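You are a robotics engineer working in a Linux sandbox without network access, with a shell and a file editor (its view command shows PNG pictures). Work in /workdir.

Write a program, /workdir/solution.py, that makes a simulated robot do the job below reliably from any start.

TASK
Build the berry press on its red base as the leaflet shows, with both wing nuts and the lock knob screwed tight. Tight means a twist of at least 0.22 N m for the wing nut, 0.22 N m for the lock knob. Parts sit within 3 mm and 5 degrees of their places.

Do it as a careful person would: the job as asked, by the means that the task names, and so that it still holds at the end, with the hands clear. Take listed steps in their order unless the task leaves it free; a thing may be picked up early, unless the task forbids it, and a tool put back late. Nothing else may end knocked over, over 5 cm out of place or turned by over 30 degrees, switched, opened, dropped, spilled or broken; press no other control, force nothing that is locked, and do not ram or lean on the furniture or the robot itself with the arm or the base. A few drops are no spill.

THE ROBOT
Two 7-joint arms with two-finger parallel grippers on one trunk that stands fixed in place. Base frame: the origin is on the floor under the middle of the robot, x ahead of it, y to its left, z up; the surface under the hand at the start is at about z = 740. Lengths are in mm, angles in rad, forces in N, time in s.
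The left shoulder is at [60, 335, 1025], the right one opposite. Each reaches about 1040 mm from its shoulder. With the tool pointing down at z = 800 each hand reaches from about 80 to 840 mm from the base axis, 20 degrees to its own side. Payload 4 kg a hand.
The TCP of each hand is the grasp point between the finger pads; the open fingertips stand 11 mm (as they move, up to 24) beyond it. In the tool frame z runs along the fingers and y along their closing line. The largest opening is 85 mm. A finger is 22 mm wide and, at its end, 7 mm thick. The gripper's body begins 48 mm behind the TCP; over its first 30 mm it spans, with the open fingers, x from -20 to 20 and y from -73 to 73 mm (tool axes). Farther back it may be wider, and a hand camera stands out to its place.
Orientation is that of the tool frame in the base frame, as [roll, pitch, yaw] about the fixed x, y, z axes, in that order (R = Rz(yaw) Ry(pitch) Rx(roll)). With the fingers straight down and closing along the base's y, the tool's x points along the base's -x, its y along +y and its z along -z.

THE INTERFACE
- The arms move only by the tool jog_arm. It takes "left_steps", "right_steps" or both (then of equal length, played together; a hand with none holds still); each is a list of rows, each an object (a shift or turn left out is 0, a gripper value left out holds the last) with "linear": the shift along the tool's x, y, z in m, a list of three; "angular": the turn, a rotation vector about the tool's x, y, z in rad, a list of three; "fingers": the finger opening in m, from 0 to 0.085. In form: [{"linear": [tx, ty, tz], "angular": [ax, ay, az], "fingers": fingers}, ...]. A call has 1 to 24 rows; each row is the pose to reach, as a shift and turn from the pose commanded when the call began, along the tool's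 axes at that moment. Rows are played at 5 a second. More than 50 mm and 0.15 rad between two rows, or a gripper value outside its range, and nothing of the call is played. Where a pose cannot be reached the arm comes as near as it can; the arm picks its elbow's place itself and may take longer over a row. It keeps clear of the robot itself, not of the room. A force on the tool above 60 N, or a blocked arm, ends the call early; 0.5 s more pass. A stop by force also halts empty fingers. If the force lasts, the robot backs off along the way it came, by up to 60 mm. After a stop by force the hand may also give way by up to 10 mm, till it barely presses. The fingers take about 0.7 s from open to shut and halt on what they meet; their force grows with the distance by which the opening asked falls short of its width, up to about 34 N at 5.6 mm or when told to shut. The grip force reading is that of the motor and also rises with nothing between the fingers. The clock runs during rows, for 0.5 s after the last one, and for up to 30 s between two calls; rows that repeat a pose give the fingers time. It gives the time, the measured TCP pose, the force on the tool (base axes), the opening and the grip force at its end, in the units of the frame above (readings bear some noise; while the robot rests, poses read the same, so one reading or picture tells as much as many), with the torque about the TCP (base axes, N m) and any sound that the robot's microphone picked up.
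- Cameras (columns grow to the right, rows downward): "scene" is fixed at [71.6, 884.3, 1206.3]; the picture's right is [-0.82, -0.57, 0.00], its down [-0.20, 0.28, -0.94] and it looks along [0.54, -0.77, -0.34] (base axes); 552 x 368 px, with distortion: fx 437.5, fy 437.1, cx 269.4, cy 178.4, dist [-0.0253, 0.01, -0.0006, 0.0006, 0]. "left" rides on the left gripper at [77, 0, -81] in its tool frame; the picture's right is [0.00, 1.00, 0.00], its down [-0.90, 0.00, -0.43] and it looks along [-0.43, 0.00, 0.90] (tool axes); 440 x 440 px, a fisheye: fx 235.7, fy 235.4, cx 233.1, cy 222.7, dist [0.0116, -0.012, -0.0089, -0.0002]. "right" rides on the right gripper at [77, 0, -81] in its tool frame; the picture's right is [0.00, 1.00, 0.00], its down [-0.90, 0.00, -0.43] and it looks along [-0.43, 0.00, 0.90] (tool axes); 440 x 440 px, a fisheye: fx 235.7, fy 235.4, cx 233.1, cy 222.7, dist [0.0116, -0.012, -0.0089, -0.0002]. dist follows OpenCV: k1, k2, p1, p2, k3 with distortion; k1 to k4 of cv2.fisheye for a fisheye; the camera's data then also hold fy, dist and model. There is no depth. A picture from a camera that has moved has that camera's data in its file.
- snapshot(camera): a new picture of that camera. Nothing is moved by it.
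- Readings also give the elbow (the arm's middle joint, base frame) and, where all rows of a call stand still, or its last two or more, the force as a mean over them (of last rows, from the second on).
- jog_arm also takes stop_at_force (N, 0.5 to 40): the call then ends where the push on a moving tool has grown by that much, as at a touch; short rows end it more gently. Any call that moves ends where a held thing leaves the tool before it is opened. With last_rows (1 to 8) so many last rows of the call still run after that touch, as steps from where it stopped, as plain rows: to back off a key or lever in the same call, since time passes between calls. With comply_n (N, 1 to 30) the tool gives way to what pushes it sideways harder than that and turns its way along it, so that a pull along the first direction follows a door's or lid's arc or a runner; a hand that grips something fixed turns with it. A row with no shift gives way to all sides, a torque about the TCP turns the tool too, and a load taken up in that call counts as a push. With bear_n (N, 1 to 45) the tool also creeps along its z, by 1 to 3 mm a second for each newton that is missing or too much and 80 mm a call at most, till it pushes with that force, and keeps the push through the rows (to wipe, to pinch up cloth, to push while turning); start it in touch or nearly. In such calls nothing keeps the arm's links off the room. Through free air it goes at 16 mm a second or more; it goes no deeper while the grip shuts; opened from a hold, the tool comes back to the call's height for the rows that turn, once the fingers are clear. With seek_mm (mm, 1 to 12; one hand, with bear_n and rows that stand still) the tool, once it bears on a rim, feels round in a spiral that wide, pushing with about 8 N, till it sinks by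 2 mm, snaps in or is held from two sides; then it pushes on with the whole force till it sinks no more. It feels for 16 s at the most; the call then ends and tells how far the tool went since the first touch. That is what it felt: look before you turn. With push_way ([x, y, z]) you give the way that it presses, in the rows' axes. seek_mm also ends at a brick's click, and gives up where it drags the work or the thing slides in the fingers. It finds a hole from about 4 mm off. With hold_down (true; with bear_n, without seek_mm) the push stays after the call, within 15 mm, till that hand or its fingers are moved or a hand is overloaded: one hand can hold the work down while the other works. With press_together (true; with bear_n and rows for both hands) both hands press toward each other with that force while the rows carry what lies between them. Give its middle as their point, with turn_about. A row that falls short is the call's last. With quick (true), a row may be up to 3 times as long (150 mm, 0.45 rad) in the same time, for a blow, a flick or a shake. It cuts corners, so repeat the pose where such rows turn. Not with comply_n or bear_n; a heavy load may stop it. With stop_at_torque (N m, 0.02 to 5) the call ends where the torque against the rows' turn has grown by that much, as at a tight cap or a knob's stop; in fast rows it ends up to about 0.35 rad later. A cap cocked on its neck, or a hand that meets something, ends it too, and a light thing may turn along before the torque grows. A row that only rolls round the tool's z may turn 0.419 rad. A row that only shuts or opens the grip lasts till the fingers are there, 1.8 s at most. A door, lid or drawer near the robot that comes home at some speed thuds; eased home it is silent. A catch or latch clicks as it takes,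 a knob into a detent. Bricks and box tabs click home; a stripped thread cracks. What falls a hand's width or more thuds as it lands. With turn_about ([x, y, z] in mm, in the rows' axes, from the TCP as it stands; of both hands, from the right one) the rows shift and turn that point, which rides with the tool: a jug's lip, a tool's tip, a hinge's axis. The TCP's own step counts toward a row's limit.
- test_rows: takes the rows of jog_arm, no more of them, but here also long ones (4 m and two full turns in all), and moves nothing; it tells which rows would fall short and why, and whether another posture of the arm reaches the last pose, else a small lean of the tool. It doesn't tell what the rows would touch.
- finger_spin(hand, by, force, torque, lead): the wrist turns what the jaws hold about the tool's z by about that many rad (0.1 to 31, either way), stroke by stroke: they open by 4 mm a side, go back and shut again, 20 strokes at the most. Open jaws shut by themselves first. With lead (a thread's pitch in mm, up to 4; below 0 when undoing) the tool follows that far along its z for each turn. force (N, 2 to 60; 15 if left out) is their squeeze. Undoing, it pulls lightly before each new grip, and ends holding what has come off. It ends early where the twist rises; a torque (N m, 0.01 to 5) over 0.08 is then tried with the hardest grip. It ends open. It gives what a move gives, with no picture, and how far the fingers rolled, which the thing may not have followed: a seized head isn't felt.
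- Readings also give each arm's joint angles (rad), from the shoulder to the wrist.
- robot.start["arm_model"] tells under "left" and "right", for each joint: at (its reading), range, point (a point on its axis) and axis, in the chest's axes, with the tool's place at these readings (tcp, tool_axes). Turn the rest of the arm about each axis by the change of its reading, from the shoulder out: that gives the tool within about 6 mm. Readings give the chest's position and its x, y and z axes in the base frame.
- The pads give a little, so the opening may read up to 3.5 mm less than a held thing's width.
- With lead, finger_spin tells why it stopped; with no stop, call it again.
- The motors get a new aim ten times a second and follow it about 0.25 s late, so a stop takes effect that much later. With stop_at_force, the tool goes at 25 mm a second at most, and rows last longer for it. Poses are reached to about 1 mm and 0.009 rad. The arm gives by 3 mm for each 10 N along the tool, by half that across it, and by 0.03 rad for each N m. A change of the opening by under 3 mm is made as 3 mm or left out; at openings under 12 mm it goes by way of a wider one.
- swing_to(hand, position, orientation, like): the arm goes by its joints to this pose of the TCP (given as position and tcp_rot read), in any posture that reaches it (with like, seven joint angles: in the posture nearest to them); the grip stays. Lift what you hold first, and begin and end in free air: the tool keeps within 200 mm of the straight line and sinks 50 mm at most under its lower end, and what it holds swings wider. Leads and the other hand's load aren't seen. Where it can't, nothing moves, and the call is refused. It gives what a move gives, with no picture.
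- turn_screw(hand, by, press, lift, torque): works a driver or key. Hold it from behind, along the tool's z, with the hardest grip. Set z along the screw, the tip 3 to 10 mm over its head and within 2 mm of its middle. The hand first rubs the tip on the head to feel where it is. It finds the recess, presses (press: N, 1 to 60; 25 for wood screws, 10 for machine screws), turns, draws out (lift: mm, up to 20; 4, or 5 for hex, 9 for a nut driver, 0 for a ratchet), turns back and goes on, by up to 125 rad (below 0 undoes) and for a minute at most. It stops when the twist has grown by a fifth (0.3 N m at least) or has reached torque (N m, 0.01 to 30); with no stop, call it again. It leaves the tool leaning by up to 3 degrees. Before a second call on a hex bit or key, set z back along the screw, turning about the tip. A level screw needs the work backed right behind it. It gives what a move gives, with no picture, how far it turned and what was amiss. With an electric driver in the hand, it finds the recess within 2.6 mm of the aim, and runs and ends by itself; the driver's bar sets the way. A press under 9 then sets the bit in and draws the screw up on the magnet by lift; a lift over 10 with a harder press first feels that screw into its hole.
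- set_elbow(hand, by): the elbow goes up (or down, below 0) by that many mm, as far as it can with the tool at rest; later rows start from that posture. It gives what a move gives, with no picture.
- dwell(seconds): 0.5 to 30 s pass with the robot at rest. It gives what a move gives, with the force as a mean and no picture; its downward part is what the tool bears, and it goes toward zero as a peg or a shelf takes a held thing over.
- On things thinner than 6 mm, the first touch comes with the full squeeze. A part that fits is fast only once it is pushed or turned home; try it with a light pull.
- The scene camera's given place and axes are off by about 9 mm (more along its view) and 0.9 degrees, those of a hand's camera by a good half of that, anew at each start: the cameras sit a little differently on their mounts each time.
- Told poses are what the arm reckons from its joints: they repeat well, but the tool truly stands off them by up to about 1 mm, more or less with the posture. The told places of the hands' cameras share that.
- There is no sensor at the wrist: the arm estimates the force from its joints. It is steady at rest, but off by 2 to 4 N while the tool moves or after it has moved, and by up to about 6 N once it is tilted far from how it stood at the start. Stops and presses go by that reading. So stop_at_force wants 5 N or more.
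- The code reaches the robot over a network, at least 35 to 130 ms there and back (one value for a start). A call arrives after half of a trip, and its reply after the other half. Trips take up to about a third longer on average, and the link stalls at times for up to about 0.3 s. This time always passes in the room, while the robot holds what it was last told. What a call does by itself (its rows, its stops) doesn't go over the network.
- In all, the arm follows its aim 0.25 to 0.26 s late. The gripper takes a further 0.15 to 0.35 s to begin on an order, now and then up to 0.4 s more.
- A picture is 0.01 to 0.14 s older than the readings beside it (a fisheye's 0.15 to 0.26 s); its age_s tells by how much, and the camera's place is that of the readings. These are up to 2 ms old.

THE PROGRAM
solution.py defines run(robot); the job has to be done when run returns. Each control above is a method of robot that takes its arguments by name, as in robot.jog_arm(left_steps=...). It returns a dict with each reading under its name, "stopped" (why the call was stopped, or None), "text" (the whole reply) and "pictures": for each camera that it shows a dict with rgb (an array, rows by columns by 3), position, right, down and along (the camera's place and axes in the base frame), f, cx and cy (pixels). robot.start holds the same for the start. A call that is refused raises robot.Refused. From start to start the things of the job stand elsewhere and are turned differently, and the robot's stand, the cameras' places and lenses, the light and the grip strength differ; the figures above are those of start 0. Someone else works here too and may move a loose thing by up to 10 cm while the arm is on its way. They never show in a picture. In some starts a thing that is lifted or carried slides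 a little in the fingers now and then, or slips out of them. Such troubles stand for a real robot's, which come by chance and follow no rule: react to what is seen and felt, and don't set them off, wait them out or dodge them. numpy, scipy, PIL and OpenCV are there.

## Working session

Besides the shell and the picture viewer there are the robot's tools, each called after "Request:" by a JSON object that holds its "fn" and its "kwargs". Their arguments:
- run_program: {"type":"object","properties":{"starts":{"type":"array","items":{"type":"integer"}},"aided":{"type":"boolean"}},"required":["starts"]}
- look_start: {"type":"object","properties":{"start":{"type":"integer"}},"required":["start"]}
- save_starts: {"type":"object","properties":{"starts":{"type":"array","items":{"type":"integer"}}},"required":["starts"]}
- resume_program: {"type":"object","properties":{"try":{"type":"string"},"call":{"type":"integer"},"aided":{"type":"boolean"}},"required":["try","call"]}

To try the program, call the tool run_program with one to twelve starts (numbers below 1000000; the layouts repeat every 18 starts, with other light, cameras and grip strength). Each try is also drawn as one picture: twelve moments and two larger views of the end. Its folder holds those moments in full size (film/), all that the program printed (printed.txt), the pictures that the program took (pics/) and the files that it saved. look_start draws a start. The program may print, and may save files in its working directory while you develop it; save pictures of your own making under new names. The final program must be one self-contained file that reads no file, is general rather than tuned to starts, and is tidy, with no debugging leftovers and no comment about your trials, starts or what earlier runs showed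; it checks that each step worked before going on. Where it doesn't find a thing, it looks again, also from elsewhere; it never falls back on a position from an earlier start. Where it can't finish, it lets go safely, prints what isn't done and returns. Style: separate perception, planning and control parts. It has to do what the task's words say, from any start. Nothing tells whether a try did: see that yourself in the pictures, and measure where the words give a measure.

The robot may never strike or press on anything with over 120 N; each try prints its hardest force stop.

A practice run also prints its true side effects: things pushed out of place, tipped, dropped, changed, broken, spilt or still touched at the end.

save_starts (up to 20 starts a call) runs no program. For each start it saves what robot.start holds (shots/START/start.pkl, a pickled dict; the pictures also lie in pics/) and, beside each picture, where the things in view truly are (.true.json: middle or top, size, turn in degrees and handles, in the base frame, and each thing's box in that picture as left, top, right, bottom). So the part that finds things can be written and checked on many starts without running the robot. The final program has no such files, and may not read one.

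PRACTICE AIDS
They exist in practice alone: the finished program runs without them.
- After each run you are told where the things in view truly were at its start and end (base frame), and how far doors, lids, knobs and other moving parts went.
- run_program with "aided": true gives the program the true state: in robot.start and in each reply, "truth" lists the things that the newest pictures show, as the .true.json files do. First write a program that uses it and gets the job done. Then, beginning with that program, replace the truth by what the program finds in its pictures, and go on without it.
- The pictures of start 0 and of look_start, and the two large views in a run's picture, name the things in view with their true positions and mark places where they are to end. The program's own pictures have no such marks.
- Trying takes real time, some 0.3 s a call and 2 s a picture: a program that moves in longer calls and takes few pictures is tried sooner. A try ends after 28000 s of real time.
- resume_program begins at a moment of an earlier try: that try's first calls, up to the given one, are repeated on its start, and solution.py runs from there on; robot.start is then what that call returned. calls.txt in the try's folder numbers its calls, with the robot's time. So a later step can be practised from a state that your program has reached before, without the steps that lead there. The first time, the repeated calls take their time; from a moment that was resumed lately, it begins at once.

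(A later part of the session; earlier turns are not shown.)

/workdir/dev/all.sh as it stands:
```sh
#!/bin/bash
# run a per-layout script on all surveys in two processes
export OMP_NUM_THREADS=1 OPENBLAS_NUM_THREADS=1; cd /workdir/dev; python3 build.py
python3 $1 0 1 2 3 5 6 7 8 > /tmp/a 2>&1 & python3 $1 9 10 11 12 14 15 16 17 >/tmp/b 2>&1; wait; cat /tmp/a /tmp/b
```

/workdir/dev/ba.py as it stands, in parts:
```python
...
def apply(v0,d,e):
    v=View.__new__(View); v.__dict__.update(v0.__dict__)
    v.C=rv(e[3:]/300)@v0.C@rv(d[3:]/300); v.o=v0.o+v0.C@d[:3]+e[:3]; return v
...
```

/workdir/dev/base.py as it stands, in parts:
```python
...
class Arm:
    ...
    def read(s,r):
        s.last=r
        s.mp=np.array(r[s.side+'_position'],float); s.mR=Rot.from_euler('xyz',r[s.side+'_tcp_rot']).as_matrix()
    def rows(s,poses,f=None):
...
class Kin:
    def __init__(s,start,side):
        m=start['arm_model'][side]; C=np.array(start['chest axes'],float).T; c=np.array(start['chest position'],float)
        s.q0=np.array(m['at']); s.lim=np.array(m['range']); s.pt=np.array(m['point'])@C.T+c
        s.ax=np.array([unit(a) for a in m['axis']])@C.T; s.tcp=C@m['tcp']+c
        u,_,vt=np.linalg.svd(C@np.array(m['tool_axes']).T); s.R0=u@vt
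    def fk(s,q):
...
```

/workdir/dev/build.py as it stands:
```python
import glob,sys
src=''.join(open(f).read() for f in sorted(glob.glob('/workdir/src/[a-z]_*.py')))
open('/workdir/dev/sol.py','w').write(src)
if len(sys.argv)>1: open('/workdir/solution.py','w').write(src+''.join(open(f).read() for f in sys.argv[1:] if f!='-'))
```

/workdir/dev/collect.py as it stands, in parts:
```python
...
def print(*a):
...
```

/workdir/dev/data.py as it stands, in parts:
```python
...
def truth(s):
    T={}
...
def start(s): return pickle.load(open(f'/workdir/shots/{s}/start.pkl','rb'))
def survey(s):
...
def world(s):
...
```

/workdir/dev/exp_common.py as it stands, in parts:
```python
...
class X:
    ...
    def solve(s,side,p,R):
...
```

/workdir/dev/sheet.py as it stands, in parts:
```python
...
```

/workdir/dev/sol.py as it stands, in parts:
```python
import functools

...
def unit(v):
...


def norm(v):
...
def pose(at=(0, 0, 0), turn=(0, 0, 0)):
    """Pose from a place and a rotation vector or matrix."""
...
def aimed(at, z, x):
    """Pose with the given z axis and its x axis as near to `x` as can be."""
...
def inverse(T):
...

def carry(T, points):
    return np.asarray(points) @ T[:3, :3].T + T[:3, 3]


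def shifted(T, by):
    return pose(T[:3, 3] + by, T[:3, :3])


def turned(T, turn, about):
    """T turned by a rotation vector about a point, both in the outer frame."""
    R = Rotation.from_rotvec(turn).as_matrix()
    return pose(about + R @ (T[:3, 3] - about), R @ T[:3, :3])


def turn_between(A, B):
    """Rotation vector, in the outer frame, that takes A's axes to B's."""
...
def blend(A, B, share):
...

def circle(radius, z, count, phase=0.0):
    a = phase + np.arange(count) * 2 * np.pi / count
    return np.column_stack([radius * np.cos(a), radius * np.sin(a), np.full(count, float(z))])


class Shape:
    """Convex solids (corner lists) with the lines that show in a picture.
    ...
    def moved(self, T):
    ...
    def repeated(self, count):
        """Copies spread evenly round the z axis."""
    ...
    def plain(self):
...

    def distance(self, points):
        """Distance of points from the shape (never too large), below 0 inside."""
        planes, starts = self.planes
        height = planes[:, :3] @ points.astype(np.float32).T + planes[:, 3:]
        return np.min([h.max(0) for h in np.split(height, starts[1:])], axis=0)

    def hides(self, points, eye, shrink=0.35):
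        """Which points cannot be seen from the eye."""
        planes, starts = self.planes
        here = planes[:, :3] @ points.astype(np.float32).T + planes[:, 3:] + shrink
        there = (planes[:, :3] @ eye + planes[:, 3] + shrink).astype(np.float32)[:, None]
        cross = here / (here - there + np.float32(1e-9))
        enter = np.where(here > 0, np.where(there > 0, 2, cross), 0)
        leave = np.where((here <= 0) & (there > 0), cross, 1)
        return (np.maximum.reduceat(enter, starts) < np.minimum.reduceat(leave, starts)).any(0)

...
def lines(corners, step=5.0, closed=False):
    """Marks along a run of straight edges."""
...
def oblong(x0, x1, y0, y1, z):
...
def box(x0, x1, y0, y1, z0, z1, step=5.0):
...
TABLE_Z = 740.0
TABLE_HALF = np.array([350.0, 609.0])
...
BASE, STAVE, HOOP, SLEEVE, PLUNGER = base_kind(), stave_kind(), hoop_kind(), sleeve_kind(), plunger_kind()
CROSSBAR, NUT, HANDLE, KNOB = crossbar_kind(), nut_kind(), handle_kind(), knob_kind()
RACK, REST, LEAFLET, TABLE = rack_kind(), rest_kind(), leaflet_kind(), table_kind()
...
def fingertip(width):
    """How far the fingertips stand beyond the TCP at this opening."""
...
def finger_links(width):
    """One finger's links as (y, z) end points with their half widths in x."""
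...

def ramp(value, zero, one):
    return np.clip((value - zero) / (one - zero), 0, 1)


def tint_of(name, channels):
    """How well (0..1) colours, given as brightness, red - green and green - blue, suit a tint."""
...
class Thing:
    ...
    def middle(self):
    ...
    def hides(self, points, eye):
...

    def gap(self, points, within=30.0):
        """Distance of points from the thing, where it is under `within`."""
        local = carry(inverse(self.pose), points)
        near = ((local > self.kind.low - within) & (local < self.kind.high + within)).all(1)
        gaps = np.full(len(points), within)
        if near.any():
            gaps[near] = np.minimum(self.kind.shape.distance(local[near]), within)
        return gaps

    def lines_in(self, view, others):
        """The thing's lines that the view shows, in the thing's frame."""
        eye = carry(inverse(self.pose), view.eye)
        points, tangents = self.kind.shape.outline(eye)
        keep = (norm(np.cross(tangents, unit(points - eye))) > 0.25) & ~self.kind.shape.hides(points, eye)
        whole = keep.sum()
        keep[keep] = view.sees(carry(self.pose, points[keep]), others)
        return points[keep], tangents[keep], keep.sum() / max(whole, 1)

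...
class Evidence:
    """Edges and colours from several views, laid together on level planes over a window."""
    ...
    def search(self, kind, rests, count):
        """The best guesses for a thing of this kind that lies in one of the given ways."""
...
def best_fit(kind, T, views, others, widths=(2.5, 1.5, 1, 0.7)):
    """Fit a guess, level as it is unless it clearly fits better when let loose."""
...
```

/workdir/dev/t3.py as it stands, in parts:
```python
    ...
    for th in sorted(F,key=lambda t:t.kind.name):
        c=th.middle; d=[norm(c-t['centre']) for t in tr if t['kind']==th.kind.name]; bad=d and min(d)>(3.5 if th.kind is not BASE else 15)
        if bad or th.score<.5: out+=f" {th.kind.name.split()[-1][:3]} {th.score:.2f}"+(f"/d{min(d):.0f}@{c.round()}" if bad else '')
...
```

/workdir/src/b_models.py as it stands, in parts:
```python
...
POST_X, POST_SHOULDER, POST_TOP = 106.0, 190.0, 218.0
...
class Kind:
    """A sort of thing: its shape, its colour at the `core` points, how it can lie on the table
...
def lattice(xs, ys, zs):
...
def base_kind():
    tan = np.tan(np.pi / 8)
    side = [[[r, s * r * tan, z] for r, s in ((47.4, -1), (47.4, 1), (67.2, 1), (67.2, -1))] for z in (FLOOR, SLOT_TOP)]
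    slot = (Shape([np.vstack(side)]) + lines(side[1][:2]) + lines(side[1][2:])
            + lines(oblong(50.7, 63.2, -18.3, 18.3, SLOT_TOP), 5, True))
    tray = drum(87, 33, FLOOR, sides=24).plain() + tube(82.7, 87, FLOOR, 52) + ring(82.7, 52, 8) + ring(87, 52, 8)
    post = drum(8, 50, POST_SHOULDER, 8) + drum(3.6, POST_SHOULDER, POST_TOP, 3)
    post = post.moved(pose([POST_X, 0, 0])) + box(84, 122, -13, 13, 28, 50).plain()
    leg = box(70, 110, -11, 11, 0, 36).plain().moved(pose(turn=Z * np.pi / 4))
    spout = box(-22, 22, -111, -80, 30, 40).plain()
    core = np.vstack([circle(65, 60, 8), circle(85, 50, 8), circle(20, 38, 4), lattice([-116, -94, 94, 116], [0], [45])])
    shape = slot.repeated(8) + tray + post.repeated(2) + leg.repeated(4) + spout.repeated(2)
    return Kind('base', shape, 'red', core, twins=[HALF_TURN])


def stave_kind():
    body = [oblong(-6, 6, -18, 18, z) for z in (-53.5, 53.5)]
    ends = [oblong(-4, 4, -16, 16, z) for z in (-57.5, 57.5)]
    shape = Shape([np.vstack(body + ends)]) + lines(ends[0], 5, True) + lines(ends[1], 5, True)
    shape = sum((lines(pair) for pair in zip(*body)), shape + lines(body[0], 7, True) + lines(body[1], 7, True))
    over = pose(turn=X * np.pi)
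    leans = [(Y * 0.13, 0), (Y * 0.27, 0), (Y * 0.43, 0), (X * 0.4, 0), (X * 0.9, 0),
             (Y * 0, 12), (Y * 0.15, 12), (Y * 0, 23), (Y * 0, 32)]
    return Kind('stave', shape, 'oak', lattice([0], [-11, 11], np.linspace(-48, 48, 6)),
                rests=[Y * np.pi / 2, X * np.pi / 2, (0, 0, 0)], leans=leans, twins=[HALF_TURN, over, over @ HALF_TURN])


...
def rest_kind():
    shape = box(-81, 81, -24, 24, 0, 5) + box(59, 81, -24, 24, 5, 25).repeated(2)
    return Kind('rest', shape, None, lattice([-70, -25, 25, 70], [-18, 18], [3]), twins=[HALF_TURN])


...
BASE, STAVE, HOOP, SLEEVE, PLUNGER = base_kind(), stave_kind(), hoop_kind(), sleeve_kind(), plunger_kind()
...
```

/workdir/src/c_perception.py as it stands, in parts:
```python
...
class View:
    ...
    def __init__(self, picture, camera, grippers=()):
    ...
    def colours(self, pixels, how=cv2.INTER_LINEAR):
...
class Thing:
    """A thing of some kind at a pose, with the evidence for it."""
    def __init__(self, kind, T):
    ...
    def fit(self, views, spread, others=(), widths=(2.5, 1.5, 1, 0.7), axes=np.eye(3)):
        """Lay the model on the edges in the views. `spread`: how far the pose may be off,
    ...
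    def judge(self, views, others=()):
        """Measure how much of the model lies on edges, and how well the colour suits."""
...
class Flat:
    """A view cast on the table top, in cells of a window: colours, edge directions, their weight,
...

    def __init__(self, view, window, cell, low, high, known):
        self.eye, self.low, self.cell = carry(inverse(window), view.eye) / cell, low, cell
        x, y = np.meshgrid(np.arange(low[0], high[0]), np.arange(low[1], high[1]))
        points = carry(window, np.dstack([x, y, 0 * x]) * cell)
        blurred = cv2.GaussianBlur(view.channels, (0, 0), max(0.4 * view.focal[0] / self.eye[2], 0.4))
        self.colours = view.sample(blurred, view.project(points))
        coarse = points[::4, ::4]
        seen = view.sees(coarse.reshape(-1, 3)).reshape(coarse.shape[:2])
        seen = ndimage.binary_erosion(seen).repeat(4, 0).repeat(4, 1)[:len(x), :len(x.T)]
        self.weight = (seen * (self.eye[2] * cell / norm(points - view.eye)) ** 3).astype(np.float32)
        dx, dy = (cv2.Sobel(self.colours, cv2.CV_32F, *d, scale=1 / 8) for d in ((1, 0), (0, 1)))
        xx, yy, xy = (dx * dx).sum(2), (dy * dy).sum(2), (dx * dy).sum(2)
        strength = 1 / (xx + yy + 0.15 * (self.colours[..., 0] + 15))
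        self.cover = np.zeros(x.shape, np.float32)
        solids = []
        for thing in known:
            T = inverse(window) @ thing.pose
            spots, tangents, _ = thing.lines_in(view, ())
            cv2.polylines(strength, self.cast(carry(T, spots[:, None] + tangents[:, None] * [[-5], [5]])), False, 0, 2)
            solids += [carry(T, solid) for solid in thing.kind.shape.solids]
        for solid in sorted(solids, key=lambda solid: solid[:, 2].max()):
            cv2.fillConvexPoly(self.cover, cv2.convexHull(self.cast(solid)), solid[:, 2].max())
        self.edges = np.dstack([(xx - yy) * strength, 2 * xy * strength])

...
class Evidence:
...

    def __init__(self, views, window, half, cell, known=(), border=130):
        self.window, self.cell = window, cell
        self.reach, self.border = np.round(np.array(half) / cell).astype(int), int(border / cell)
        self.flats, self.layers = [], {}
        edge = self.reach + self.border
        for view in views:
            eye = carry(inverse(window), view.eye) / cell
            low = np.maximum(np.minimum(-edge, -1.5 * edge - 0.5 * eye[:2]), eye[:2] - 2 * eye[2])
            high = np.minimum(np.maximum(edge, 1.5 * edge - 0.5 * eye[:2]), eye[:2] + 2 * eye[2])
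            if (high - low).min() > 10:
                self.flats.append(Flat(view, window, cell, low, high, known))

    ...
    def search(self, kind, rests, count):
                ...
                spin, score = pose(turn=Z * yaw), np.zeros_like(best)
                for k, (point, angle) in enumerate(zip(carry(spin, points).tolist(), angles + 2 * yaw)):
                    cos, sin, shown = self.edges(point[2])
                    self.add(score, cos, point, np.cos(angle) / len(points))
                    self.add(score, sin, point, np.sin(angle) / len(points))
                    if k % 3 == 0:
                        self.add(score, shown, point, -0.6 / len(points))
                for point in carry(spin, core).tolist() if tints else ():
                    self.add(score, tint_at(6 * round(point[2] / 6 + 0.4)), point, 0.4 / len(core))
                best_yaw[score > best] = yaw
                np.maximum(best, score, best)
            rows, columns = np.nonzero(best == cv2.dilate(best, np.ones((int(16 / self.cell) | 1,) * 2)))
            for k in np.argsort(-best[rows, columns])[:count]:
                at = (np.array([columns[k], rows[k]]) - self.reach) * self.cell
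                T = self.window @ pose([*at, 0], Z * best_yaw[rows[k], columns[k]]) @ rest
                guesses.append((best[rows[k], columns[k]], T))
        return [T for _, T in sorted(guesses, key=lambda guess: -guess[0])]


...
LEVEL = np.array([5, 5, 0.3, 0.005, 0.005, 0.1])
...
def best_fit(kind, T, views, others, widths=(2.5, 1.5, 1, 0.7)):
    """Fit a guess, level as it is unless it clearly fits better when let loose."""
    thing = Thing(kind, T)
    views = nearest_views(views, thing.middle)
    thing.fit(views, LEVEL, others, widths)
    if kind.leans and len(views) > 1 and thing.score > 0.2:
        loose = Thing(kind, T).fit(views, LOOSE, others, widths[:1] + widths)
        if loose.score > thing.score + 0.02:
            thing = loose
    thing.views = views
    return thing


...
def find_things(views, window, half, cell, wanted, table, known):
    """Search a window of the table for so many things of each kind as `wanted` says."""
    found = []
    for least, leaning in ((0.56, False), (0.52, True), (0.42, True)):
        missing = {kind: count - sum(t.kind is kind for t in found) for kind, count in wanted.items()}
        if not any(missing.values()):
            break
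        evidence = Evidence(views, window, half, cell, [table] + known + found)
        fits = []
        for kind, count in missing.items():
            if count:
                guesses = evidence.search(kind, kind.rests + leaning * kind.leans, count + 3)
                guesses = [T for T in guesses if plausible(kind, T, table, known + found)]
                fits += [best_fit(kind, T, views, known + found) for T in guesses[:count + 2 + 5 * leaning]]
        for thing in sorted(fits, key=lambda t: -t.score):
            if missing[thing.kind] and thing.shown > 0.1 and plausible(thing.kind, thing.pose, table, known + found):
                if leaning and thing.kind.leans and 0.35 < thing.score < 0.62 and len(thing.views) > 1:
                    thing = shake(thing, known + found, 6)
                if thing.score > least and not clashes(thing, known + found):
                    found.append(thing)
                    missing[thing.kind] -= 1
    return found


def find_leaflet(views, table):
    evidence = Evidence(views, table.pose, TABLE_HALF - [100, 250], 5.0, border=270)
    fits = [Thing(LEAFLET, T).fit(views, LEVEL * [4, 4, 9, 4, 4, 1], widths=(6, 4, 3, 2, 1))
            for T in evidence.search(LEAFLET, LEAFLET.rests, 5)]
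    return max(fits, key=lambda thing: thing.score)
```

View /workdir/view/a.png

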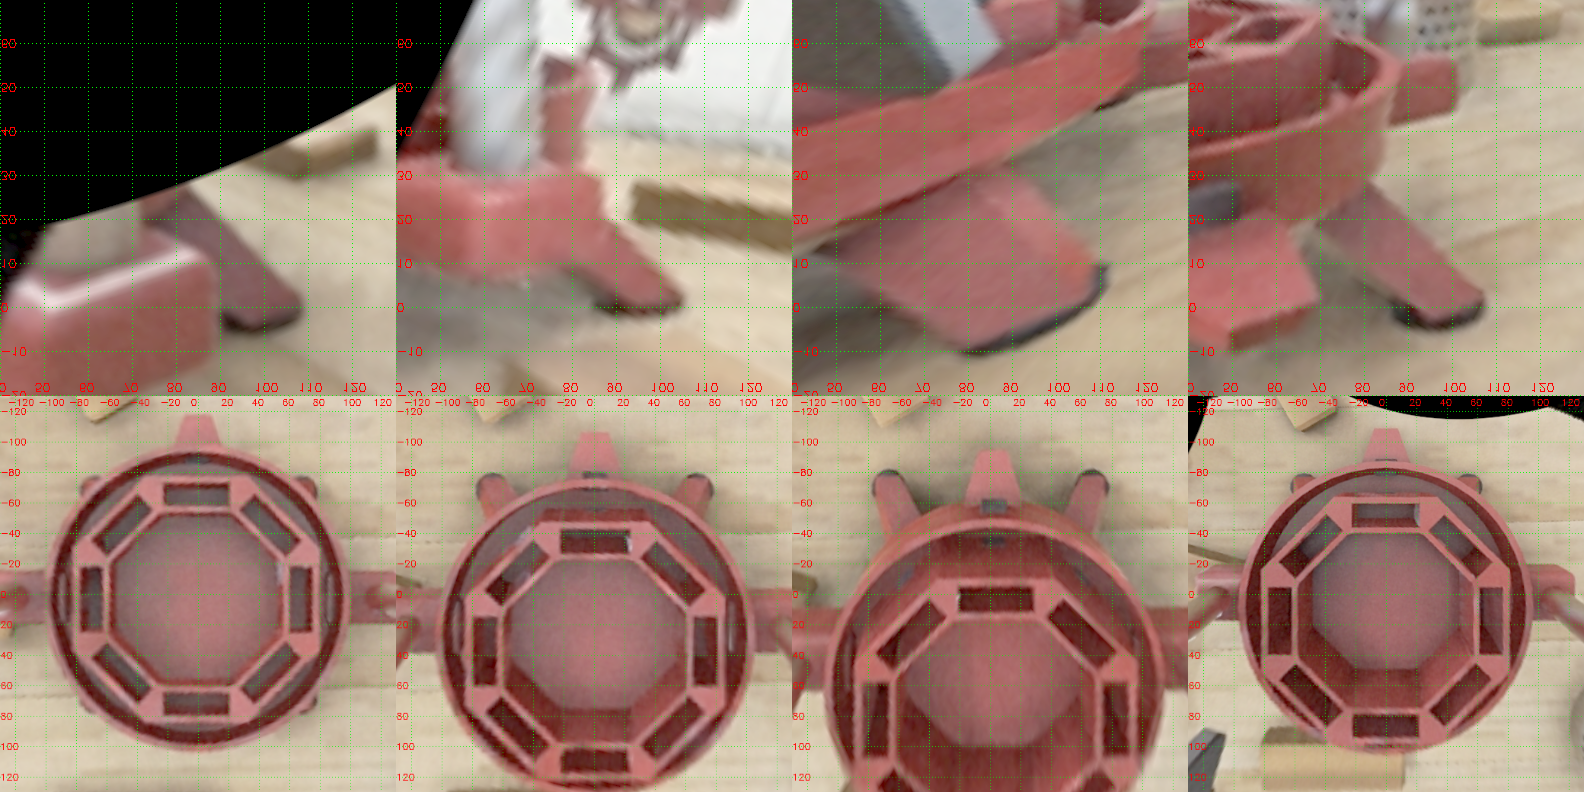

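```bash
cd /workdir; python3 - <<'E'
p='/workdir/src/b_models.py'; s=open(p).read()
a=s.index("    post = post.moved(pose([POST_X"); b=s.index("def stave_kind")
s=s[:a]+'''    post = post.moved(pose([POST_X, 0, 0])) + box(84, 122, -14, 14, 30, 50).plain()
    leg = Shape([np.vstack([circle(10.5, 0, 8) + 97 * X, oblong(57, 79, -10, 10, 33)])]).moved(pose(turn=Z * np.pi / 4))
    lip = np.array([[-16, -84, 38], [-9, -109, 37], [9, -109, 37], [16, -84, 38]], float)
    spout = Shape([np.vstack([lip, lip - 6 * Z])]) + lines(lip)
    core = np.vstack([circle(65, 60, 8), lattice([-118, -94, 94, 118], [-9, 9], [45]), lattice([-5, 5], [-104, -96], [35])])
    shape = slot.repeated(8) + tray + post.repeated(2) + leg.repeated(4) + spout
    return Kind('base', shape, 'red', core)


'''+s[b:]
s=s.replace("lattice([-70, -25, 25, 70], [-18, 18], [3])","lattice([-70, -25, 25, 70], [-18, 18], [3])")
open(p,'w').write(s)
p='/workdir/src/c_perception.py'; s=open(p).read()
s=s.replace('''    thing.views = views
    return thing
''','''    if kind is BASE and thing.score > 0.3:
        turns = [Thing(kind, thing.pose @ pose(turn=Z * k * np.pi / 4)).judge(views, others) for k in range(8)]
        thing = max(turns, key=lambda t: t.score).fit(views, LEVEL, others, widths[1:])
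    thing.views = views
    return thing
''')
s=s.replace('''            for k in np.argsort(-best[rows, columns])[:count]:''','''            for rank, k in enumerate(np.argsort(-best[rows, columns])[:count]):''')
s=s.replace("guesses.append((best[rows[k], columns[k]], T))","guesses.append((best[rows[k], columns[k]] + 0.2 * (rank == 0 and any(rest is r for r in kind.rests)), T))")
s=s.replace("guesses[:count + 2 + 5 * leaning]","guesses[:count + 1 + len(kind.rests) + 4 * leaning]")
open(p,'w').write(s)
p='/workdir/dev/t3.py'; s=open(p).read()
s=s.replace("(3.5 if th.kind is not BASE else 15)","3.5")
open(p,'w').write(s)
E
dev/all.sh t3.py
```

```text
0 10s n=19 leaf 0.71 [130. -26. -15.]  
1 14s n=19 leaf 0.77 [129. -33. -15.]  
2 11s n=18 leaf 0.70 [105.  72. -14.]  MISS rest
3 20s n=18 leaf 0.83 [ 96.  60. -15.]  MISS rest
5 25s n=18 leaf 0.70 [ 97. -48. -15.]  sta 0.68/d4@[695. 173. 747.] MISS rest
6 23s n=19 leaf 0.67 [123. -35. -14.]  
7 24s n=18 leaf 0.88 [117.  39. -14.]  MISS rest
8 12s n=19 leaf 0.74 [119.  11. -15.]  
9 17s n=19 leaf 0.69 [126.  -3. -14.]  
10 19s n=19 leaf 0.73 [107. 105. -14.]  kno 0.49 sta 0.49 
11 18s n=19 leaf 0.77 [119.  76. -14.]  
12 20s n=19 leaf 0.74 [104.  -0. -14.]  
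14 15s n=19 leaf 0.65 [108. -32. -14.]  
15 30s n=17 leaf 0.80 [134.  65. -15.]  kno 0.48 MISS ('stave', [556.0, 41.0, 746.0]) ('stave', [729.0, 182.0, 797.0])
16 18s n=18 leaf 0.84 [110. -82. -15.]  MISS rest
17 27s n=19 leaf 0.68 [128. -23. -14.]  
```

```bash
cd /workdir/dev; cat > t7.py <<'E'
from data import *
from sol import *
for s in (15,0,6,8,9,10):
    table,V=survey(s); table,F=world(s); TB=Thing(TABLE,table); F=[t for t in F if t.kind is not STAVE or t.middle[2]<790]
    E=Evidence(V,table@pose([-70,0,0]),TABLE_HALF+[-45,25],3.,[TB]+F); g=E.search(STAVE,STAVE.rests[2:],5)
    print(s,[(T[:2,3].round(),round(float(best_fit(STAVE,T,V,F).score),2)) for T in g],[t['centre'] for t in truth(s) if t['kind']=='stave' and t['centre'][2]>790])
E
python3 t7.py | sed 's/array//g'
```

```text
15 [(([980., 638.]), 0.41), (([968., 620.]), 0.37), (([959., 608.]), 0.17), (([926., 611.]), 0.24), (([650., 629.]), 0.26)] [[729.0, 182.0, 797.0]]
0 [(([660., 480.]), 0.79), (([936., 638.]), 0.4), (([963., 623.]), 0.31), (([912., 653.]), 0.26), (([957., 653.]), 0.41)] [[660.0, 478.0, 797.0]]
6 [(([623., 322.]), 0.68), (([386., 523.]), 0.34), (([896., 553.]), 0.37), (([860., 532.]), 0.34), (([941., 547.]), 0.37)] [[623.0, 320.0, 797.0]]
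8 [(([487., 423.]), 0.73), (([976., 661.]), 0.28), (([1000.,  688.]), 0.29), (([970., 703.]), 0.25), (([893.,  34.]), 0.15)] [[672.0, 331.0, 797.0], [488.0, 424.0, 797.0]]
9 [(([653., 400.]), 0.69), (([908., 613.]), 0.34), (([941., 643.]), 0.39), (([842., -17.]), 0.14), (([902., 649.]), 0.31)] [[653.0, 400.0, 797.0]]
10 [(([ 881., -239.]), 0.71), (([1123., -323.]), 0.27), (([1144., -289.]), 0.29), (([1144., -319.]), 0.34), (([1108., -296.]), 0.33)] [[880.0, -241.0, 797.0]]
```

```bash
cd /workdir; python3 - <<'E'
p='/workdir/src/c_perception.py'; s=open(p).read()
s=s.replace('''        strength = 1 / (xx + yy + 0.15 * (self.colours[..., 0] + 15))
''','''        on_table = (abs(carry(inverse(table.pose), points)[..., :2]) < TABLE_HALF).all(2)
        strength = (0.4 + 0.6 * on_table.astype(np.float32)) / (xx + yy + 0.15 * (self.colours[..., 0] + 15))
''')
s=s.replace("def __init__(self, view, window, cell, low, high, known):","def __init__(self, view, window, cell, low, high, table, known):").replace("        for thing in known:\n            T = inverse(window)","        for thing in [table, *known]:\n            T = inverse(window)")
s=s.replace("def __init__(self, views, window, half, cell, known=(), border=130):","def __init__(self, views, window, half, cell, table, known=(), border=130):").replace("Flat(view, window, cell, low, high, known)","Flat(view, window, cell, low, high, table, known)")
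s=s.replace("Evidence(views, window, half, cell, [table] + known + found)","Evidence(views, window, half, cell, table, known + found)").replace("TABLE_HALF - [100, 250], 5.0, border","TABLE_HALF - [100, 250], 5.0, table, border")
s=s.replace("point, 0.4 / len(core))","point, 0.6 / len(core))")
open(p,'w').write(s)
E
sed -i 's/\[TB\]+F/TB,F/' dev/t7.py dev/t6.py; dev/all.sh t3.py; cd dev; python3 t7.py | sed 's/array//g'
```

```text
0 12s n=19 leaf 0.71 [130. -26. -15.]  
1 18s n=19 leaf 0.77 [129. -33. -15.]  
2 17s n=18 leaf 0.70 [105.  72. -14.]  MISS rest
3 22s n=18 leaf 0.83 [ 96.  60. -15.]  MISS rest
5 24s n=18 leaf 0.70 [ 97. -48. -15.]  sta 0.68/d4@[695. 173. 747.] MISS rest
6 23s n=19 leaf 0.67 [123. -35. -14.]  
7 32s n=18 leaf 0.88 [117.  39. -14.]  MISS rest
8 11s n=19 leaf 0.74 [119.  11. -15.]  
9 28s n=18 leaf 0.69 [126.  -3. -14.]  MISS ('stave', [757.0, 279.0, 778.0])
10 27s n=19 leaf 0.73 [107. 105. -14.]  kno 0.49 sta 0.49 
11 19s n=19 leaf 0.77 [119.  76. -14.]  
12 19s n=19 leaf 0.74 [104.  -0. -14.]  
14 14s n=19 leaf 0.65 [108. -32. -14.]  
15 33s n=18 leaf 0.80 [134.  65. -15.]  kno 0.48 MISS ('stave', [556.0, 41.0, 746.0])
16 19s n=18 leaf 0.84 [110. -82. -15.]  MISS rest
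17 22s n=19 leaf 0.68 [128. -23. -14.]  
15 [(([728., 182.]), 0.51), (([861., -25.]), 0.21), (([861., -13.]), 0.18), (([864., -43.]), 0.18), (([587., 428.]), 0.12)] [[729.0, 182.0, 797.0]]
0 [(([660., 480.]), 0.79), (([780.,  38.]), 0.18), (([780.,  47.]), 0.16), (([780.,  59.]), 0.16), (([849., -22.]), 0.18)] [[660.0, 478.0, 797.0]]
6 [(([623., 322.]), 0.68), (([ 840., -119.]), 0.13), (([771., -68.]), 0.24), (([840., -41.]), 0.11), (([840., -89.]), 0.18)] [[623.0, 320.0, 797.0]]
8 [(([487., 423.]), 0.73), (([670., 330.]), 0.6), (([893.,  34.]), 0.15), (([887., 100.]), 0.18), (([895., 109.]), 0.17)] [[672.0, 331.0, 797.0], [488.0, 424.0, 797.0]]
9 [(([653., 400.]), 0.69), (([842., -14.]), 0.14), (([845.,  67.]), 0.18), (([572., -86.]), 0.16), (([845.,   7.]), 0.12)] [[653.0, 400.0, 797.0]]
10 [(([ 881., -239.]), 0.71), (([ 775., -515.]), 0.09), (([ 786., -508.]), 0.13), (([ 767., -506.]), 0.18), (([ 614., -702.]), 0.16)] [[880.0, -241.0, 797.0]]
```

```bash
cd /workdir; python3 - <<'E'
p='/workdir/src/a_geometry.py'; s=open(p).read()
a=s.index("    def distance(self, points):"); b=s.index("    def hides(self")
s=s[:a]+'''    def gap(self, points, radii, cap):
        """Free room round balls (never too large, at most `cap`), below 0 where they cut into the shape."""
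        gaps = np.full(len(points), float(cap))
        radii = np.broadcast_to(radii, len(points))
        planes, starts = self.planes
        reach = radii.max() + cap
        low, high = points.min(0) - reach, points.max(0) + reach
        for solid, faces in zip(self.solids, np.split(planes, starts[1:])):
            first, last = solid.min(0), solid.max(0)
            if (first < high).all() and (last > low).all():
                outside = np.maximum(np.maximum(first - points, points - last), 0)
                boxed = np.sqrt(np.einsum('ij,ij->i', outside, outside))
                near = np.nonzero(boxed < radii + cap)[0]
                height = (faces[:, :3] @ points[near].T + faces[:, 3:]).max(0)
                height = np.where(boxed[near] > 0, np.maximum(height, boxed[near]), height)
                gaps[near] = np.minimum(gaps[near], height - radii[near])
        return gaps

'''+s[b:]
s=s.replace('''def carry(T, points):
    return np.asarray(points) @ T[:3, :3].T + T[:3, 3]


def shifted(T, by):
    return pose(T[:3, 3] + by, T[:3, :3])
''','''def carry(T, points):
    """Points taken to the outer frame by a pose, or by each of a stack of poses."""
    return np.asarray(points) @ T[..., :3, :3].swapaxes(-1, -2) + (T[:3, 3] if T.ndim == 2 else T[..., None, :3, 3])


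def shifted(T, by):
    T = T.copy()
    T[..., :3, 3] += by
    return T


def backed(T, by):
    """A tool pose drawn back along its fingers."""
    return shifted(T, -by * T[..., :3, 2])
''')
s=s.replace('''def circle(radius''','''def stepped(poses, step, turn):
    """The poses after the first, filled in so that they lie at most `step` mm and `turn` rad apart."""
    path = []
    for A, B in zip(poses, poses[1:]):
        count = int(max(norm(B[:3, 3] - A[:3, 3]) / step, norm(turn_between(A, B)) / turn)) + 1
        path += [blend(A, B, (k + 1) / count) for k in range(count)]
    return np.array(path)


def ramp(value, zero, one):
    return np.clip((value - zero) / (one - zero), 0, 1)


def circle(radius''',1)
open(p,'w').write(s)
p='/workdir/src/c_perception.py'; s=open(p).read()
s=s.replace('''def ramp(value, zero, one):
    return np.clip((value - zero) / (one - zero), 0, 1)


''','')
a=s.index("    def gap(self, points, within"); b=s.index("    def lines_in")
s=s[:a]+'''    def gap(self, points, radii=0.0, cap=1.0):
        """Free room between balls and the thing, at most `cap`."""
        gaps = np.full(len(points), float(cap))
        radii = np.broadcast_to(radii, len(points))
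        away = points - self.middle
        near = np.nonzero(np.einsum('ij,ij->i', away, away) < (self.kind.radius + radii + cap) ** 2)[0]
        if len(near):
            gaps[near] = self.kind.shape.gap(carry(inverse(self.pose), points[near]), radii[near], cap)
        return gaps

'''+s[b:]
open(p,'w').write(s)
E
cat > src/d_planning.py <<'E'


# ======================================================================================
# Planning: arm postures, grasps, free room, and routes
# ======================================================================================

SIDES = ('left', 'right')
UPPER_ARM, FOREARM, WRIST_TO_TCP, LONGEST_REACH = 420.8, 314.4, 309.5, 723.0
SWIVELS = np.array([0.0, 0.45, -0.45, 0.9, -0.9])


def skew(v):
    return np.cross(np.eye(3), v)


def zyz_angles(R):
    """Both sets of angles that give R as turns about z, y and z."""
    first = np.stack([np.arctan2(R[..., 1, 2], R[..., 0, 2]), np.arccos(np.clip(R[..., 2, 2], -1, 1)),
                      np.arctan2(R[..., 2, 1], -R[..., 2, 0])], -1)
    return first, first * [1, -1, 1] - np.pi * np.sign(first) * [1, 0, 1]


class Chain:
    """An arm's kinematics."""

    def __init__(self, start, side):
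        model = start['arm_model'][side]
        chest = pose(start['chest position'], np.array(start['chest axes'], float).T)
        self.told, (self.low, self.high) = np.array(model['at']), np.array(model['range']).T
        self.points, self.axes = carry(chest, model['point']), unit(model['axis']) @ chest[:3, :3].T
        self.tool = chest @ aimed(model['tcp'], model['tool_axes'][2], np.array(model['tool_axes'][0]))
        tool, points, axes = (part[0] for part in self.forward(np.zeros((1, 7))))
        self.shoulder, self.upright_tool = points[1], tool[:3, :3]
        self.signs = np.sign([axis @ (Y if k % 2 else Z) for k, axis in enumerate(axes)])

    def forward(self, postures):
        """Tool poses, and points on the joints' axes with those axes."""
        turn = postures - self.told
        T = np.tile(np.eye(4), (len(postures), 1, 1))
        points, axes = np.zeros((2, len(postures), 7, 3))
        for k, (point, axis) in enumerate(zip(self.points, self.axes)):
            points[:, k], axes[:, k] = T[:, :3, :3] @ point + T[:, :3, 3], T[:, :3, :3] @ axis
            K, angle = skew(axis), turn[:, k, None, None]
            T[:, :3, :3] = T[:, :3, :3] @ (np.eye(3) + np.sin(angle) * K + (1 - np.cos(angle)) * (K @ K))
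            T[:, :3, 3] = points[:, k] - T[:, :3, :3] @ point
        return T @ self.tool, points, axes

    def stretch(self, tools):
        return norm(backed(tools, WRIST_TO_TCP)[..., :3, 3] - self.shoulder)

    def postures(self, tools):
        """For each tool pose, a posture per elbow swivel and wrist side, and its strain (inf: out of reach)."""
        line = (backed(tools, WRIST_TO_TCP)[:, :3, 3] - self.shoulder)[:, None]
        far, u = norm(line), unit(line)
        bend = np.arccos(np.clip((far ** 2 - UPPER_ARM ** 2 - FOREARM ** 2) / (2 * UPPER_ARM * FOREARM), -1, 1))
        lift = np.arctan2(FOREARM * np.sin(bend), UPPER_ARM + FOREARM * np.cos(bend))[..., None]
        up = unit(Z - u * u[..., 2:])
        out = up * np.cos(SWIVELS)[:, None] + np.cross(u, up) * np.sin(SWIVELS)[:, None]
        across = np.cross(out, u)

        def frame(angle):
            return np.stack([u * np.sin(angle) - out * np.cos(angle), across, u * np.cos(angle) + out * np.sin(angle)], -1)

        one, other = zyz_angles(frame(lift))
        shoulder = np.where(abs(one[..., 2:]) < abs(other[..., 2:]), one, other)
        arm = np.concatenate([shoulder, np.broadcast_to(bend[..., None], shoulder.shape[:2] + (1,))], -1)
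        wrists = zyz_angles(frame(lift - bend[..., None]).swapaxes(-1, -2) @ (tools[:, None, :3, :3] @ self.upright_tool.T))
        q = np.concatenate([np.concatenate([arm, wrist], -1) for wrist in wrists], 1) * self.signs
        room = np.minimum(q - self.low, self.high - q)
        strain = (ramp(room, 0.5, 0.1) ** 2).sum(-1) * 0.6 + ramp(far, 670, LONGEST_REACH) ** 2 + np.tile(SWIVELS, 2) ** 2
        return q, np.where((room.min(-1) > 0.1) & (far < LONGEST_REACH), strain + 0.15 * abs(q[..., 4]), np.inf)

    def track(self, posture, tools):
        """The postures that the arm takes as it follows tool poses, or None where it would fall short."""
        q, path = posture[None].copy(), []
        drift = tools[0] @ inverse(self.forward(q)[0][0])
        for tool in tools:
            for share in (0.5, 1, 1):
                T, points, axes = (part[0] for part in self.forward(q))
                now = drift @ T
                error = np.r_[(tool - now)[:3, 3] / 1000, turn_between(now, tool)]
                J = np.hstack([np.cross(axes, T[:3, 3] - points) / 1000, axes]).T
                q = q + share * J.T @ np.linalg.solve(J @ J.T + 1e-5 * np.eye(6), error)
            if norm(error) > 0.01 or (q < self.low + 0.04).any() or (q > self.high - 0.04).any() \
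                    or q[0, 3] < 0.25 or path and abs(q[0] - path[-1]).max() > 0.6:
                return None
            path.append(q[0])
        return np.array(path)

    def arm_balls(self, postures):
        """Middles of balls that hold the upper arm and the forearm."""
        _, points, _ = self.forward(postures)
        shoulder, elbow, wrist = points[:, 1:2], points[:, 3:4], points[:, 5:6]
        share = np.linspace(0, 1, 6)[:, None]
        return np.concatenate([shoulder + (elbow - shoulder) * share[2:], elbow + (wrist - elbow) * share[1:]], 1)


ARM_RADIUS = 56.0


@functools.lru_cache(maxsize=None)
def gripper_balls(width):
    """Balls (middle, radius) that fill the hand, in the tool frame."""
    y, tip = width / 2, fingertip(width)
    groups = [(lattice([-11, -5.5, 0, 5.5, 11], [y, y + 7], [tip]), 0), (lattice([-11, 11], [y, y + 7], tip - np.arange(4, 25, 4)), 0),
              (lattice([-7.5, -2.5, 2.5, 7.5], [y + 3.5], tip - np.arange(3.5, 36, 6)), 3.5),
              (lattice([-3, 3], [y + 8.5], tip - np.arange(11, 42, 7)), 5)]
    for a, b, half in finger_links(width):
        groups.append(([[x, *spot] for x in (7 - half, half - 7) for spot in np.linspace(a, b, 4)], 8))
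    groups += [(np.array(points) * [1, -1, 1], radius) for points, radius in groups]
    groups += [(lattice([0], [-9, 9], [-63]), 15), (lattice([0], [-20, 20], [-80]), 24),
               (lattice([0], [0], np.arange(-112, -250, -26)), 44), (lattice([0], [0], [-275, -310]), 52),
               (lattice([-40], [0], [-95, -112]), 22), ([[82, 0, -97]], 24), ([[62, 0, -110], [45, 0, -120]], 15),
               (lattice([56], [-25, 0, 25], [-155]), 26)]
    return np.vstack([np.column_stack([points, np.full(len(points), radius)]) for points, radius in groups])


class Grasps:
    """Tool poses in a thing's frame, with the width that is held, the opening round it and a cost."""

    def __init__(self, poses, widths, openings, costs):
        self.poses, self.widths, self.openings, self.costs = map(np.array, (poses, widths, openings, costs))

    def only(self, rows):
        return Grasps(self.poses[rows], self.widths[rows], self.openings[rows], self.costs[rows])


def pinches(kind, spots, closing, ahead, width, tilts, depths, plays=(12,), wanted_area=120, cost=0.0):
    """Grasps that close along an axis on spots of a thing; tilts (degrees) turn the fingers about that axis,
    depths say how far the tips pass the spot, plays how much wider the fingers come."""
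    tip = fingertip(width)
    pad = lattice(np.arange(-9.75, 10, 1.5), [width / 2 - 0.9], tip - np.arange(1.25, 30, 1.5))
    rows = []
    for spot, tilt, depth in itertools.product(spots, np.radians(tilts), depths):
        z = Rotation.from_rotvec(closing * tilt).apply(ahead)
        for side in (1, -1):
            G = aimed(spot + z * (depth - tip), z, np.cross(side * closing, z))
            area = min((kind.shape.gap(carry(G, pad * [1, s, 1]), 0, 1) < 0).sum() * 2.25 for s in (1, -1))
            for play in plays if area > 0.4 * wanted_area else ():
                balls = gripper_balls(width + play)
                points = np.vstack([carry(backed(G, back), balls[:, :3]) for back in (0, 12)])
                if kind.shape.gap(points, np.tile(balls[:, 3], 2), 2).min() > 1.5:
                    rows.append((G, width, width + play, cost + 3 * ramp(area, wanted_area, 0) ** 2 * 2 + ramp(play, 14, 0)))
    return rows


@functools.lru_cache(maxsize=None)
def grasps_of(kind):
    """The grasps on a kind of thing, leaving out those that its symmetry repeats."""
    def upright(rows, tilt_cost):
        return [(G, width, opening, cost + tilt_cost * np.arccos(np.clip(-G[2, 2], -1, 1))) for G, width, opening, cost in rows]

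    few, many = [0, -12, 12, -24, 24, -36, 36], [0, 12, 24, 36, 48, 60, 75, 90]
    if kind is STAVE:
        rows = (pinches(kind, [Z * z for z in (55, 51, 46, 38)], Y, -Z, 36, range(0, 100, 10), (3, 6, 10), (8, 16))
                + pinches(kind, [Z * z for z in (25, 0)], Y, -Z, 36, (45, 60, 75, 90, 110), (2, 4.5), (8, 16), cost=0.3)
                + pinches(kind, [Z * 46], X, -Z, 12, range(0, 90, 10), (8, 14), (10,), 240)
                + pinches(kind, [Z * 0, Z * 25], X, -Z, 12, (60, 90), (8,), (10,), 240))
    elif kind is HOOP:
        rows = upright(pinches(kind, [X * 62.8 + Z * 21], X, -Z, 19, few, (6, 8), (12,), 12), 1)
    elif kind is SLEEVE:
        rows = upright(pinches(kind, [X * 44.2 + Z * 121], X, -Z, 4.6, few + [-50, 50, -65, 65], (5, 8), (12,), 30), 1)
    elif kind is PLUNGER:
        rows = upright(pinches(kind, [Z * 116], X, -Z, 31, many, (6, 12), (8, 16), 90), 1)
    elif kind is CROSSBAR:
        rows = upright(pinches(kind, [Z * 78], X, -Z, 10, many[:5], (4, 6.5), (16,), 110)
                       + pinches(kind, [Z * 78], Y, -Z, 10, many[:5], (4, 6.5), (16,), 110, cost=0.6)
                       + pinches(kind, [Z * 52], X, -Z, 14, many[3:], (4, 9), (18,), 100, cost=0.8), 1)
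    elif kind is NUT:
        rows = upright(pinches(kind, [Z * 20.5], X, -Z, 43.6, many, (4, 7, 10), (12,), 4), 1)
    elif kind is HANDLE:
        rolls = [Rotation.from_rotvec(X * roll).apply([Y, -Z]) for roll in (-0.8, 0.8)]
        rows = upright(pinches(kind, [Z * 9.25], Y, -Z, 23, many[:5], (2, 5, 7), (14,), 200)
                       + pinches(kind, [Z * 9.25], Z, -Y, 18.5, many[:3], (5, 8), (14,), 200), 1)
        rows += [row for y, z in rolls for row in pinches(kind, [X * 27 + Z * 9.25], y, z, 7.6, (0, 20), (3, 5), (8,), 40, cost=2)]
    else:
        rows = upright(pinches(kind, [Z * 19], X, -Z, 30, many + [110, 135, 160, 180], (4, 7), (14,), 50), 1)
    return Grasps(*zip(*rows))


def turns_of(kind):
    """The turns of a thing in itself that leave it as good for a grasp or a seat."""
    return np.array([pose(turn=Z * k * np.pi / 12) for k in range(24)] if kind.round else kind.twins)


class Ways:
    """A table of ways to have a hand at a thing; each column is an array."""

    def __init__(self, **columns):
        self.__dict__.update(columns)

    def __len__(self):
        return len(self.cost)

    def __getitem__(self, rows):
        return Ways(**{name: column[rows] for name, column in self.__dict__.items()})

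    def cheapest_first(self):
        return self[np.argsort(self.cost)[:np.isfinite(self.cost).sum()]]


class Room:
    """What is known of the room: the table, the things on it, the wall at its right end, and the arms."""

    def __init__(self, table, arms):
        self.table, self.arms, self.things = table, arms, []
        self.floor = TABLE_Z

    def gap(self, points, radii, skip=(), cap=8.0):
        """Free room round each of several sets of balls (the last two axes of `points` are one set)."""
        flat = points.reshape(-1, 3)
        radii = np.broadcast_to(radii, points.shape[:-1]).ravel()
        x, y, _ = carry(inverse(self.table.pose), flat).T
        beside = np.maximum(abs(x) - TABLE_HALF[0], abs(y) - TABLE_HALF[1])
        gaps = np.minimum(np.maximum(flat[:, 2] - self.floor, beside) + 3 * (radii == 0),
                          np.minimum(TABLE_HALF[0] - x, np.minimum(TABLE_HALF[1] + y, TABLE_HALF[1] + 200 - y)))
        gaps = np.minimum(gaps - radii, cap)
        for thing in self.things:
            if thing not in skip:
                gaps = np.minimum(gaps, thing.gap(flat, radii, cap))
        return gaps.reshape(points.shape[:-1]).min(-1)

    def hand_gap(self, tools, widths, skip=(), cap=8.0):
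        gaps, widths = np.zeros(len(tools)), np.broadcast_to(widths, len(tools))
        for width in np.unique(widths):
            balls, rows = gripper_balls(width), np.nonzero(widths == width)[0]
            for part in np.array_split(rows, len(rows) // 400 + 1):
                gaps[part] = self.gap(carry(tools[part], balls[:, :3]), balls[:, 3], skip, cap)
        return gaps

    def arm_gap(self, arm, postures, tools):
        """Free room round an arm's links, and between the arm with its hand and the other arm."""
        other = self.arms[1 - self.arms.index(arm)]
        hand = np.array([[0, 0, -z] for z in (20, 90, 160, 230)] + [[60, 0, -115]])
        mine = arm.chain.arm_balls(postures)
        theirs = np.vstack([other.chain.arm_balls(other.posture[None])[0], carry(other.pose, hand),
                            np.linspace(arm.chain.shoulder, other.chain.shoulder, 8)[1:] - Z * 150])
        apart = norm(np.concatenate([mine, carry(tools, hand)], 1)[:, :, None] - theirs).min((1, 2))
        return np.minimum(self.gap(mine, ARM_RADIUS, cap=20), apart - 2 * ARM_RADIUS - 15)

    def reachable(self, arm, tools, detours=()):
        """The easiest posture at each tool pose from which the arm can also go to its detours, and its strain."""
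        postures, strains = np.zeros((len(tools), 7)), np.full(len(tools), np.inf)
        rows = np.nonzero(np.max([arm.chain.stretch(T) for T in (tools, *detours)], axis=0) < LONGEST_REACH)[0]
        if len(rows):
            q, strain = arm.chain.postures(tools[rows])
            for T in detours:
                there, more = arm.chain.postures(T[rows])
                strain = np.where(abs(there - q).max(-1) < 1.2, np.maximum(strain, more), np.inf)
            fine = np.nonzero(np.isfinite(strain))
            wall = carry(inverse(self.table.pose), arm.chain.forward(q[fine])[1][:, 3])[:, 1] + TABLE_HALF[1]
            strain[fine] += np.where(wall > ARM_RADIUS + 25, ramp(wall, 170, 80), np.inf)
            best = strain.argmin(1)
            postures[rows], strains[rows] = q[np.arange(len(q)), best], strain.min(1)
        return postures, strains

    def ways(self, kind, places, grasps, rises, skip, arms):
        """All ways to hold a thing at some places, so that the hand can draw back and can rise with it."""
        turns = turns_of(kind)
        place, turn, grasp = np.indices((len(places), len(turns), len(grasps.poses))).reshape(3, -1)
        body = places[place] @ turns[turn]
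        tool = body @ grasps.poses[grasp]
        low = carry(tool, [[0, 0, -112], [82, 0, -97]])[..., 2] - [44, 24]
        ways = Ways(place=place, grasp=grasp, body=body, tool=tool, cost=grasps.costs[grasp],
                    rise=np.broadcast_to(rises, len(places))[place])[(tool[:, 2, 2] < 0.1) & (low.min(1) > TABLE_Z)]
        found = []
        for arm in arms:
            posture, strain = self.reachable(arm, ways.tool, [backed(ways.tool, 55), shifted(ways.tool, ways.rise[:, None] * Z)])
            found.append(dict(ways.__dict__, arm=np.full(len(ways), self.arms.index(arm)), posture=posture, cost=ways.cost + strain))
        return Ways(**{name: np.concatenate([part[name] for part in found]) for name in found[0]}).cheapest_first()

    def cleared(self, ways, grasps, skip):
        """The ways in which the hand, open or shut, touches nothing."""
        for widths, back in ((grasps.openings, 0), (grasps.widths, 0), (grasps.openings, 25), (grasps.openings, 55)):
            if len(ways):
                gap = self.hand_gap(backed(ways.tool, back), widths[ways.grasp], skip)
                ways.cost = ways.cost + np.where(gap > (1.0 if back == 0 else 2.5), 0.7 * ramp(gap, 6, 1) ** 2, np.inf)
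                ways = ways.cheapest_first()
        return ways
E
sed -i 's/^import functools$/import functools\nimport itertools/' src/a_geometry.py
python3 dev/build.py; cat > dev/t9.py <<'E'
from data import *
from sol import *
st=start(0)
for side in SIDES:
    c=Chain(st,side); print(c.signs,c.shoulder,c.upright_tool.round(2).tolist())
    rs=np.random.RandomState(0); q=np.array([0,.5,0,1.3,0,1,0])*abs(c.signs)+rs.randn(500,7)*.5; T=c.forward(q)[0]
    Q,s=c.postures(T); ok=np.isfinite(s); T2=c.forward(Q[ok])[0]; T1=T[np.nonzero(ok)[0]]
    print(ok.any(1).mean(),norm(T2[:,:3,3]-T1[:,:3,3]).max(),abs(T2[:,:3,:3]-T1[:,:3,:3]).max())
for k in(STAVE,HOOP,SLEEVE,PLUNGER,CROSSBAR,NUT,HANDLE,KNOB):
    t=time.time(); g=grasps_of(k); print(k.name,len(g.poses),round(time.time()-t,1),np.unique(g.widths,return_counts=True),np.percentile(g.costs,[0,50,100]),sorted(set(np.degrees(np.arccos(-g.poses[:,2,2].clip(-1,1))).round().astype(int).tolist())))
E
cd dev; python3 t9.py
```

```text
[-1.  1.  1.  1.  1.  1.  1.] [  59.94  335.5  1024.9 ] [[-1.0, 0.0, -0.0], [-0.0, -1.0, 0.0], [-0.0, 0.0, 1.0]]
0.928 1245.1693400092613 1.987284336707126
[ 1.  1. -1.  1. -1.  1. -1.] [  59.88 -335.27 1024.9 ] [[-1.0, -0.0, 0.0], [0.0, -1.0, -0.0], [0.0, -0.0, 1.0]]
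0.93 1245.1249328868319 1.9980774817418945
stave 584 0.2 (array([12, 36]), array([ 44, 540])) [0.   0.43 2.5 ] [0, 10, 20, 30, 40, 45, 50, 60, 70, 75, 80, 90, 110]
hoop 28 0.1 (array([19]), array([28])) [0.14 0.56 0.77] [0, 12, 24, 36]
sleeve 28 0.1 (array([4.6]), array([28])) [0.14 0.56 0.77] [0, 12, 24, 36]
plunger 64 0.0 (array([31]), array([64])) [0.   0.95 2.  ] [0, 12, 24, 36, 48, 60, 75, 90]
crossbar 60 0.1 (array([10, 14]), array([40, 20])) [0.   1.02 2.37] [0, 12, 24, 36, 48, 60, 75, 90]
wing nut 48 0.0 (array([43.6]), array([48])) [0.14 0.88 1.71] [0, 12, 24, 36, 48, 60, 75, 90]
handle 58 0.0 (array([ 7.6, 18.5, 23. ]), array([16, 12, 30])) [0.   0.84 2.43] [0, 12, 24, 36, 46, 48, 49, 90]
lock knob 48 0.0 (array([30]), array([48])) [0.   1.18 3.14] [0, 12, 24, 36, 48, 60, 75, 90, 110, 135, 160, 180]
```

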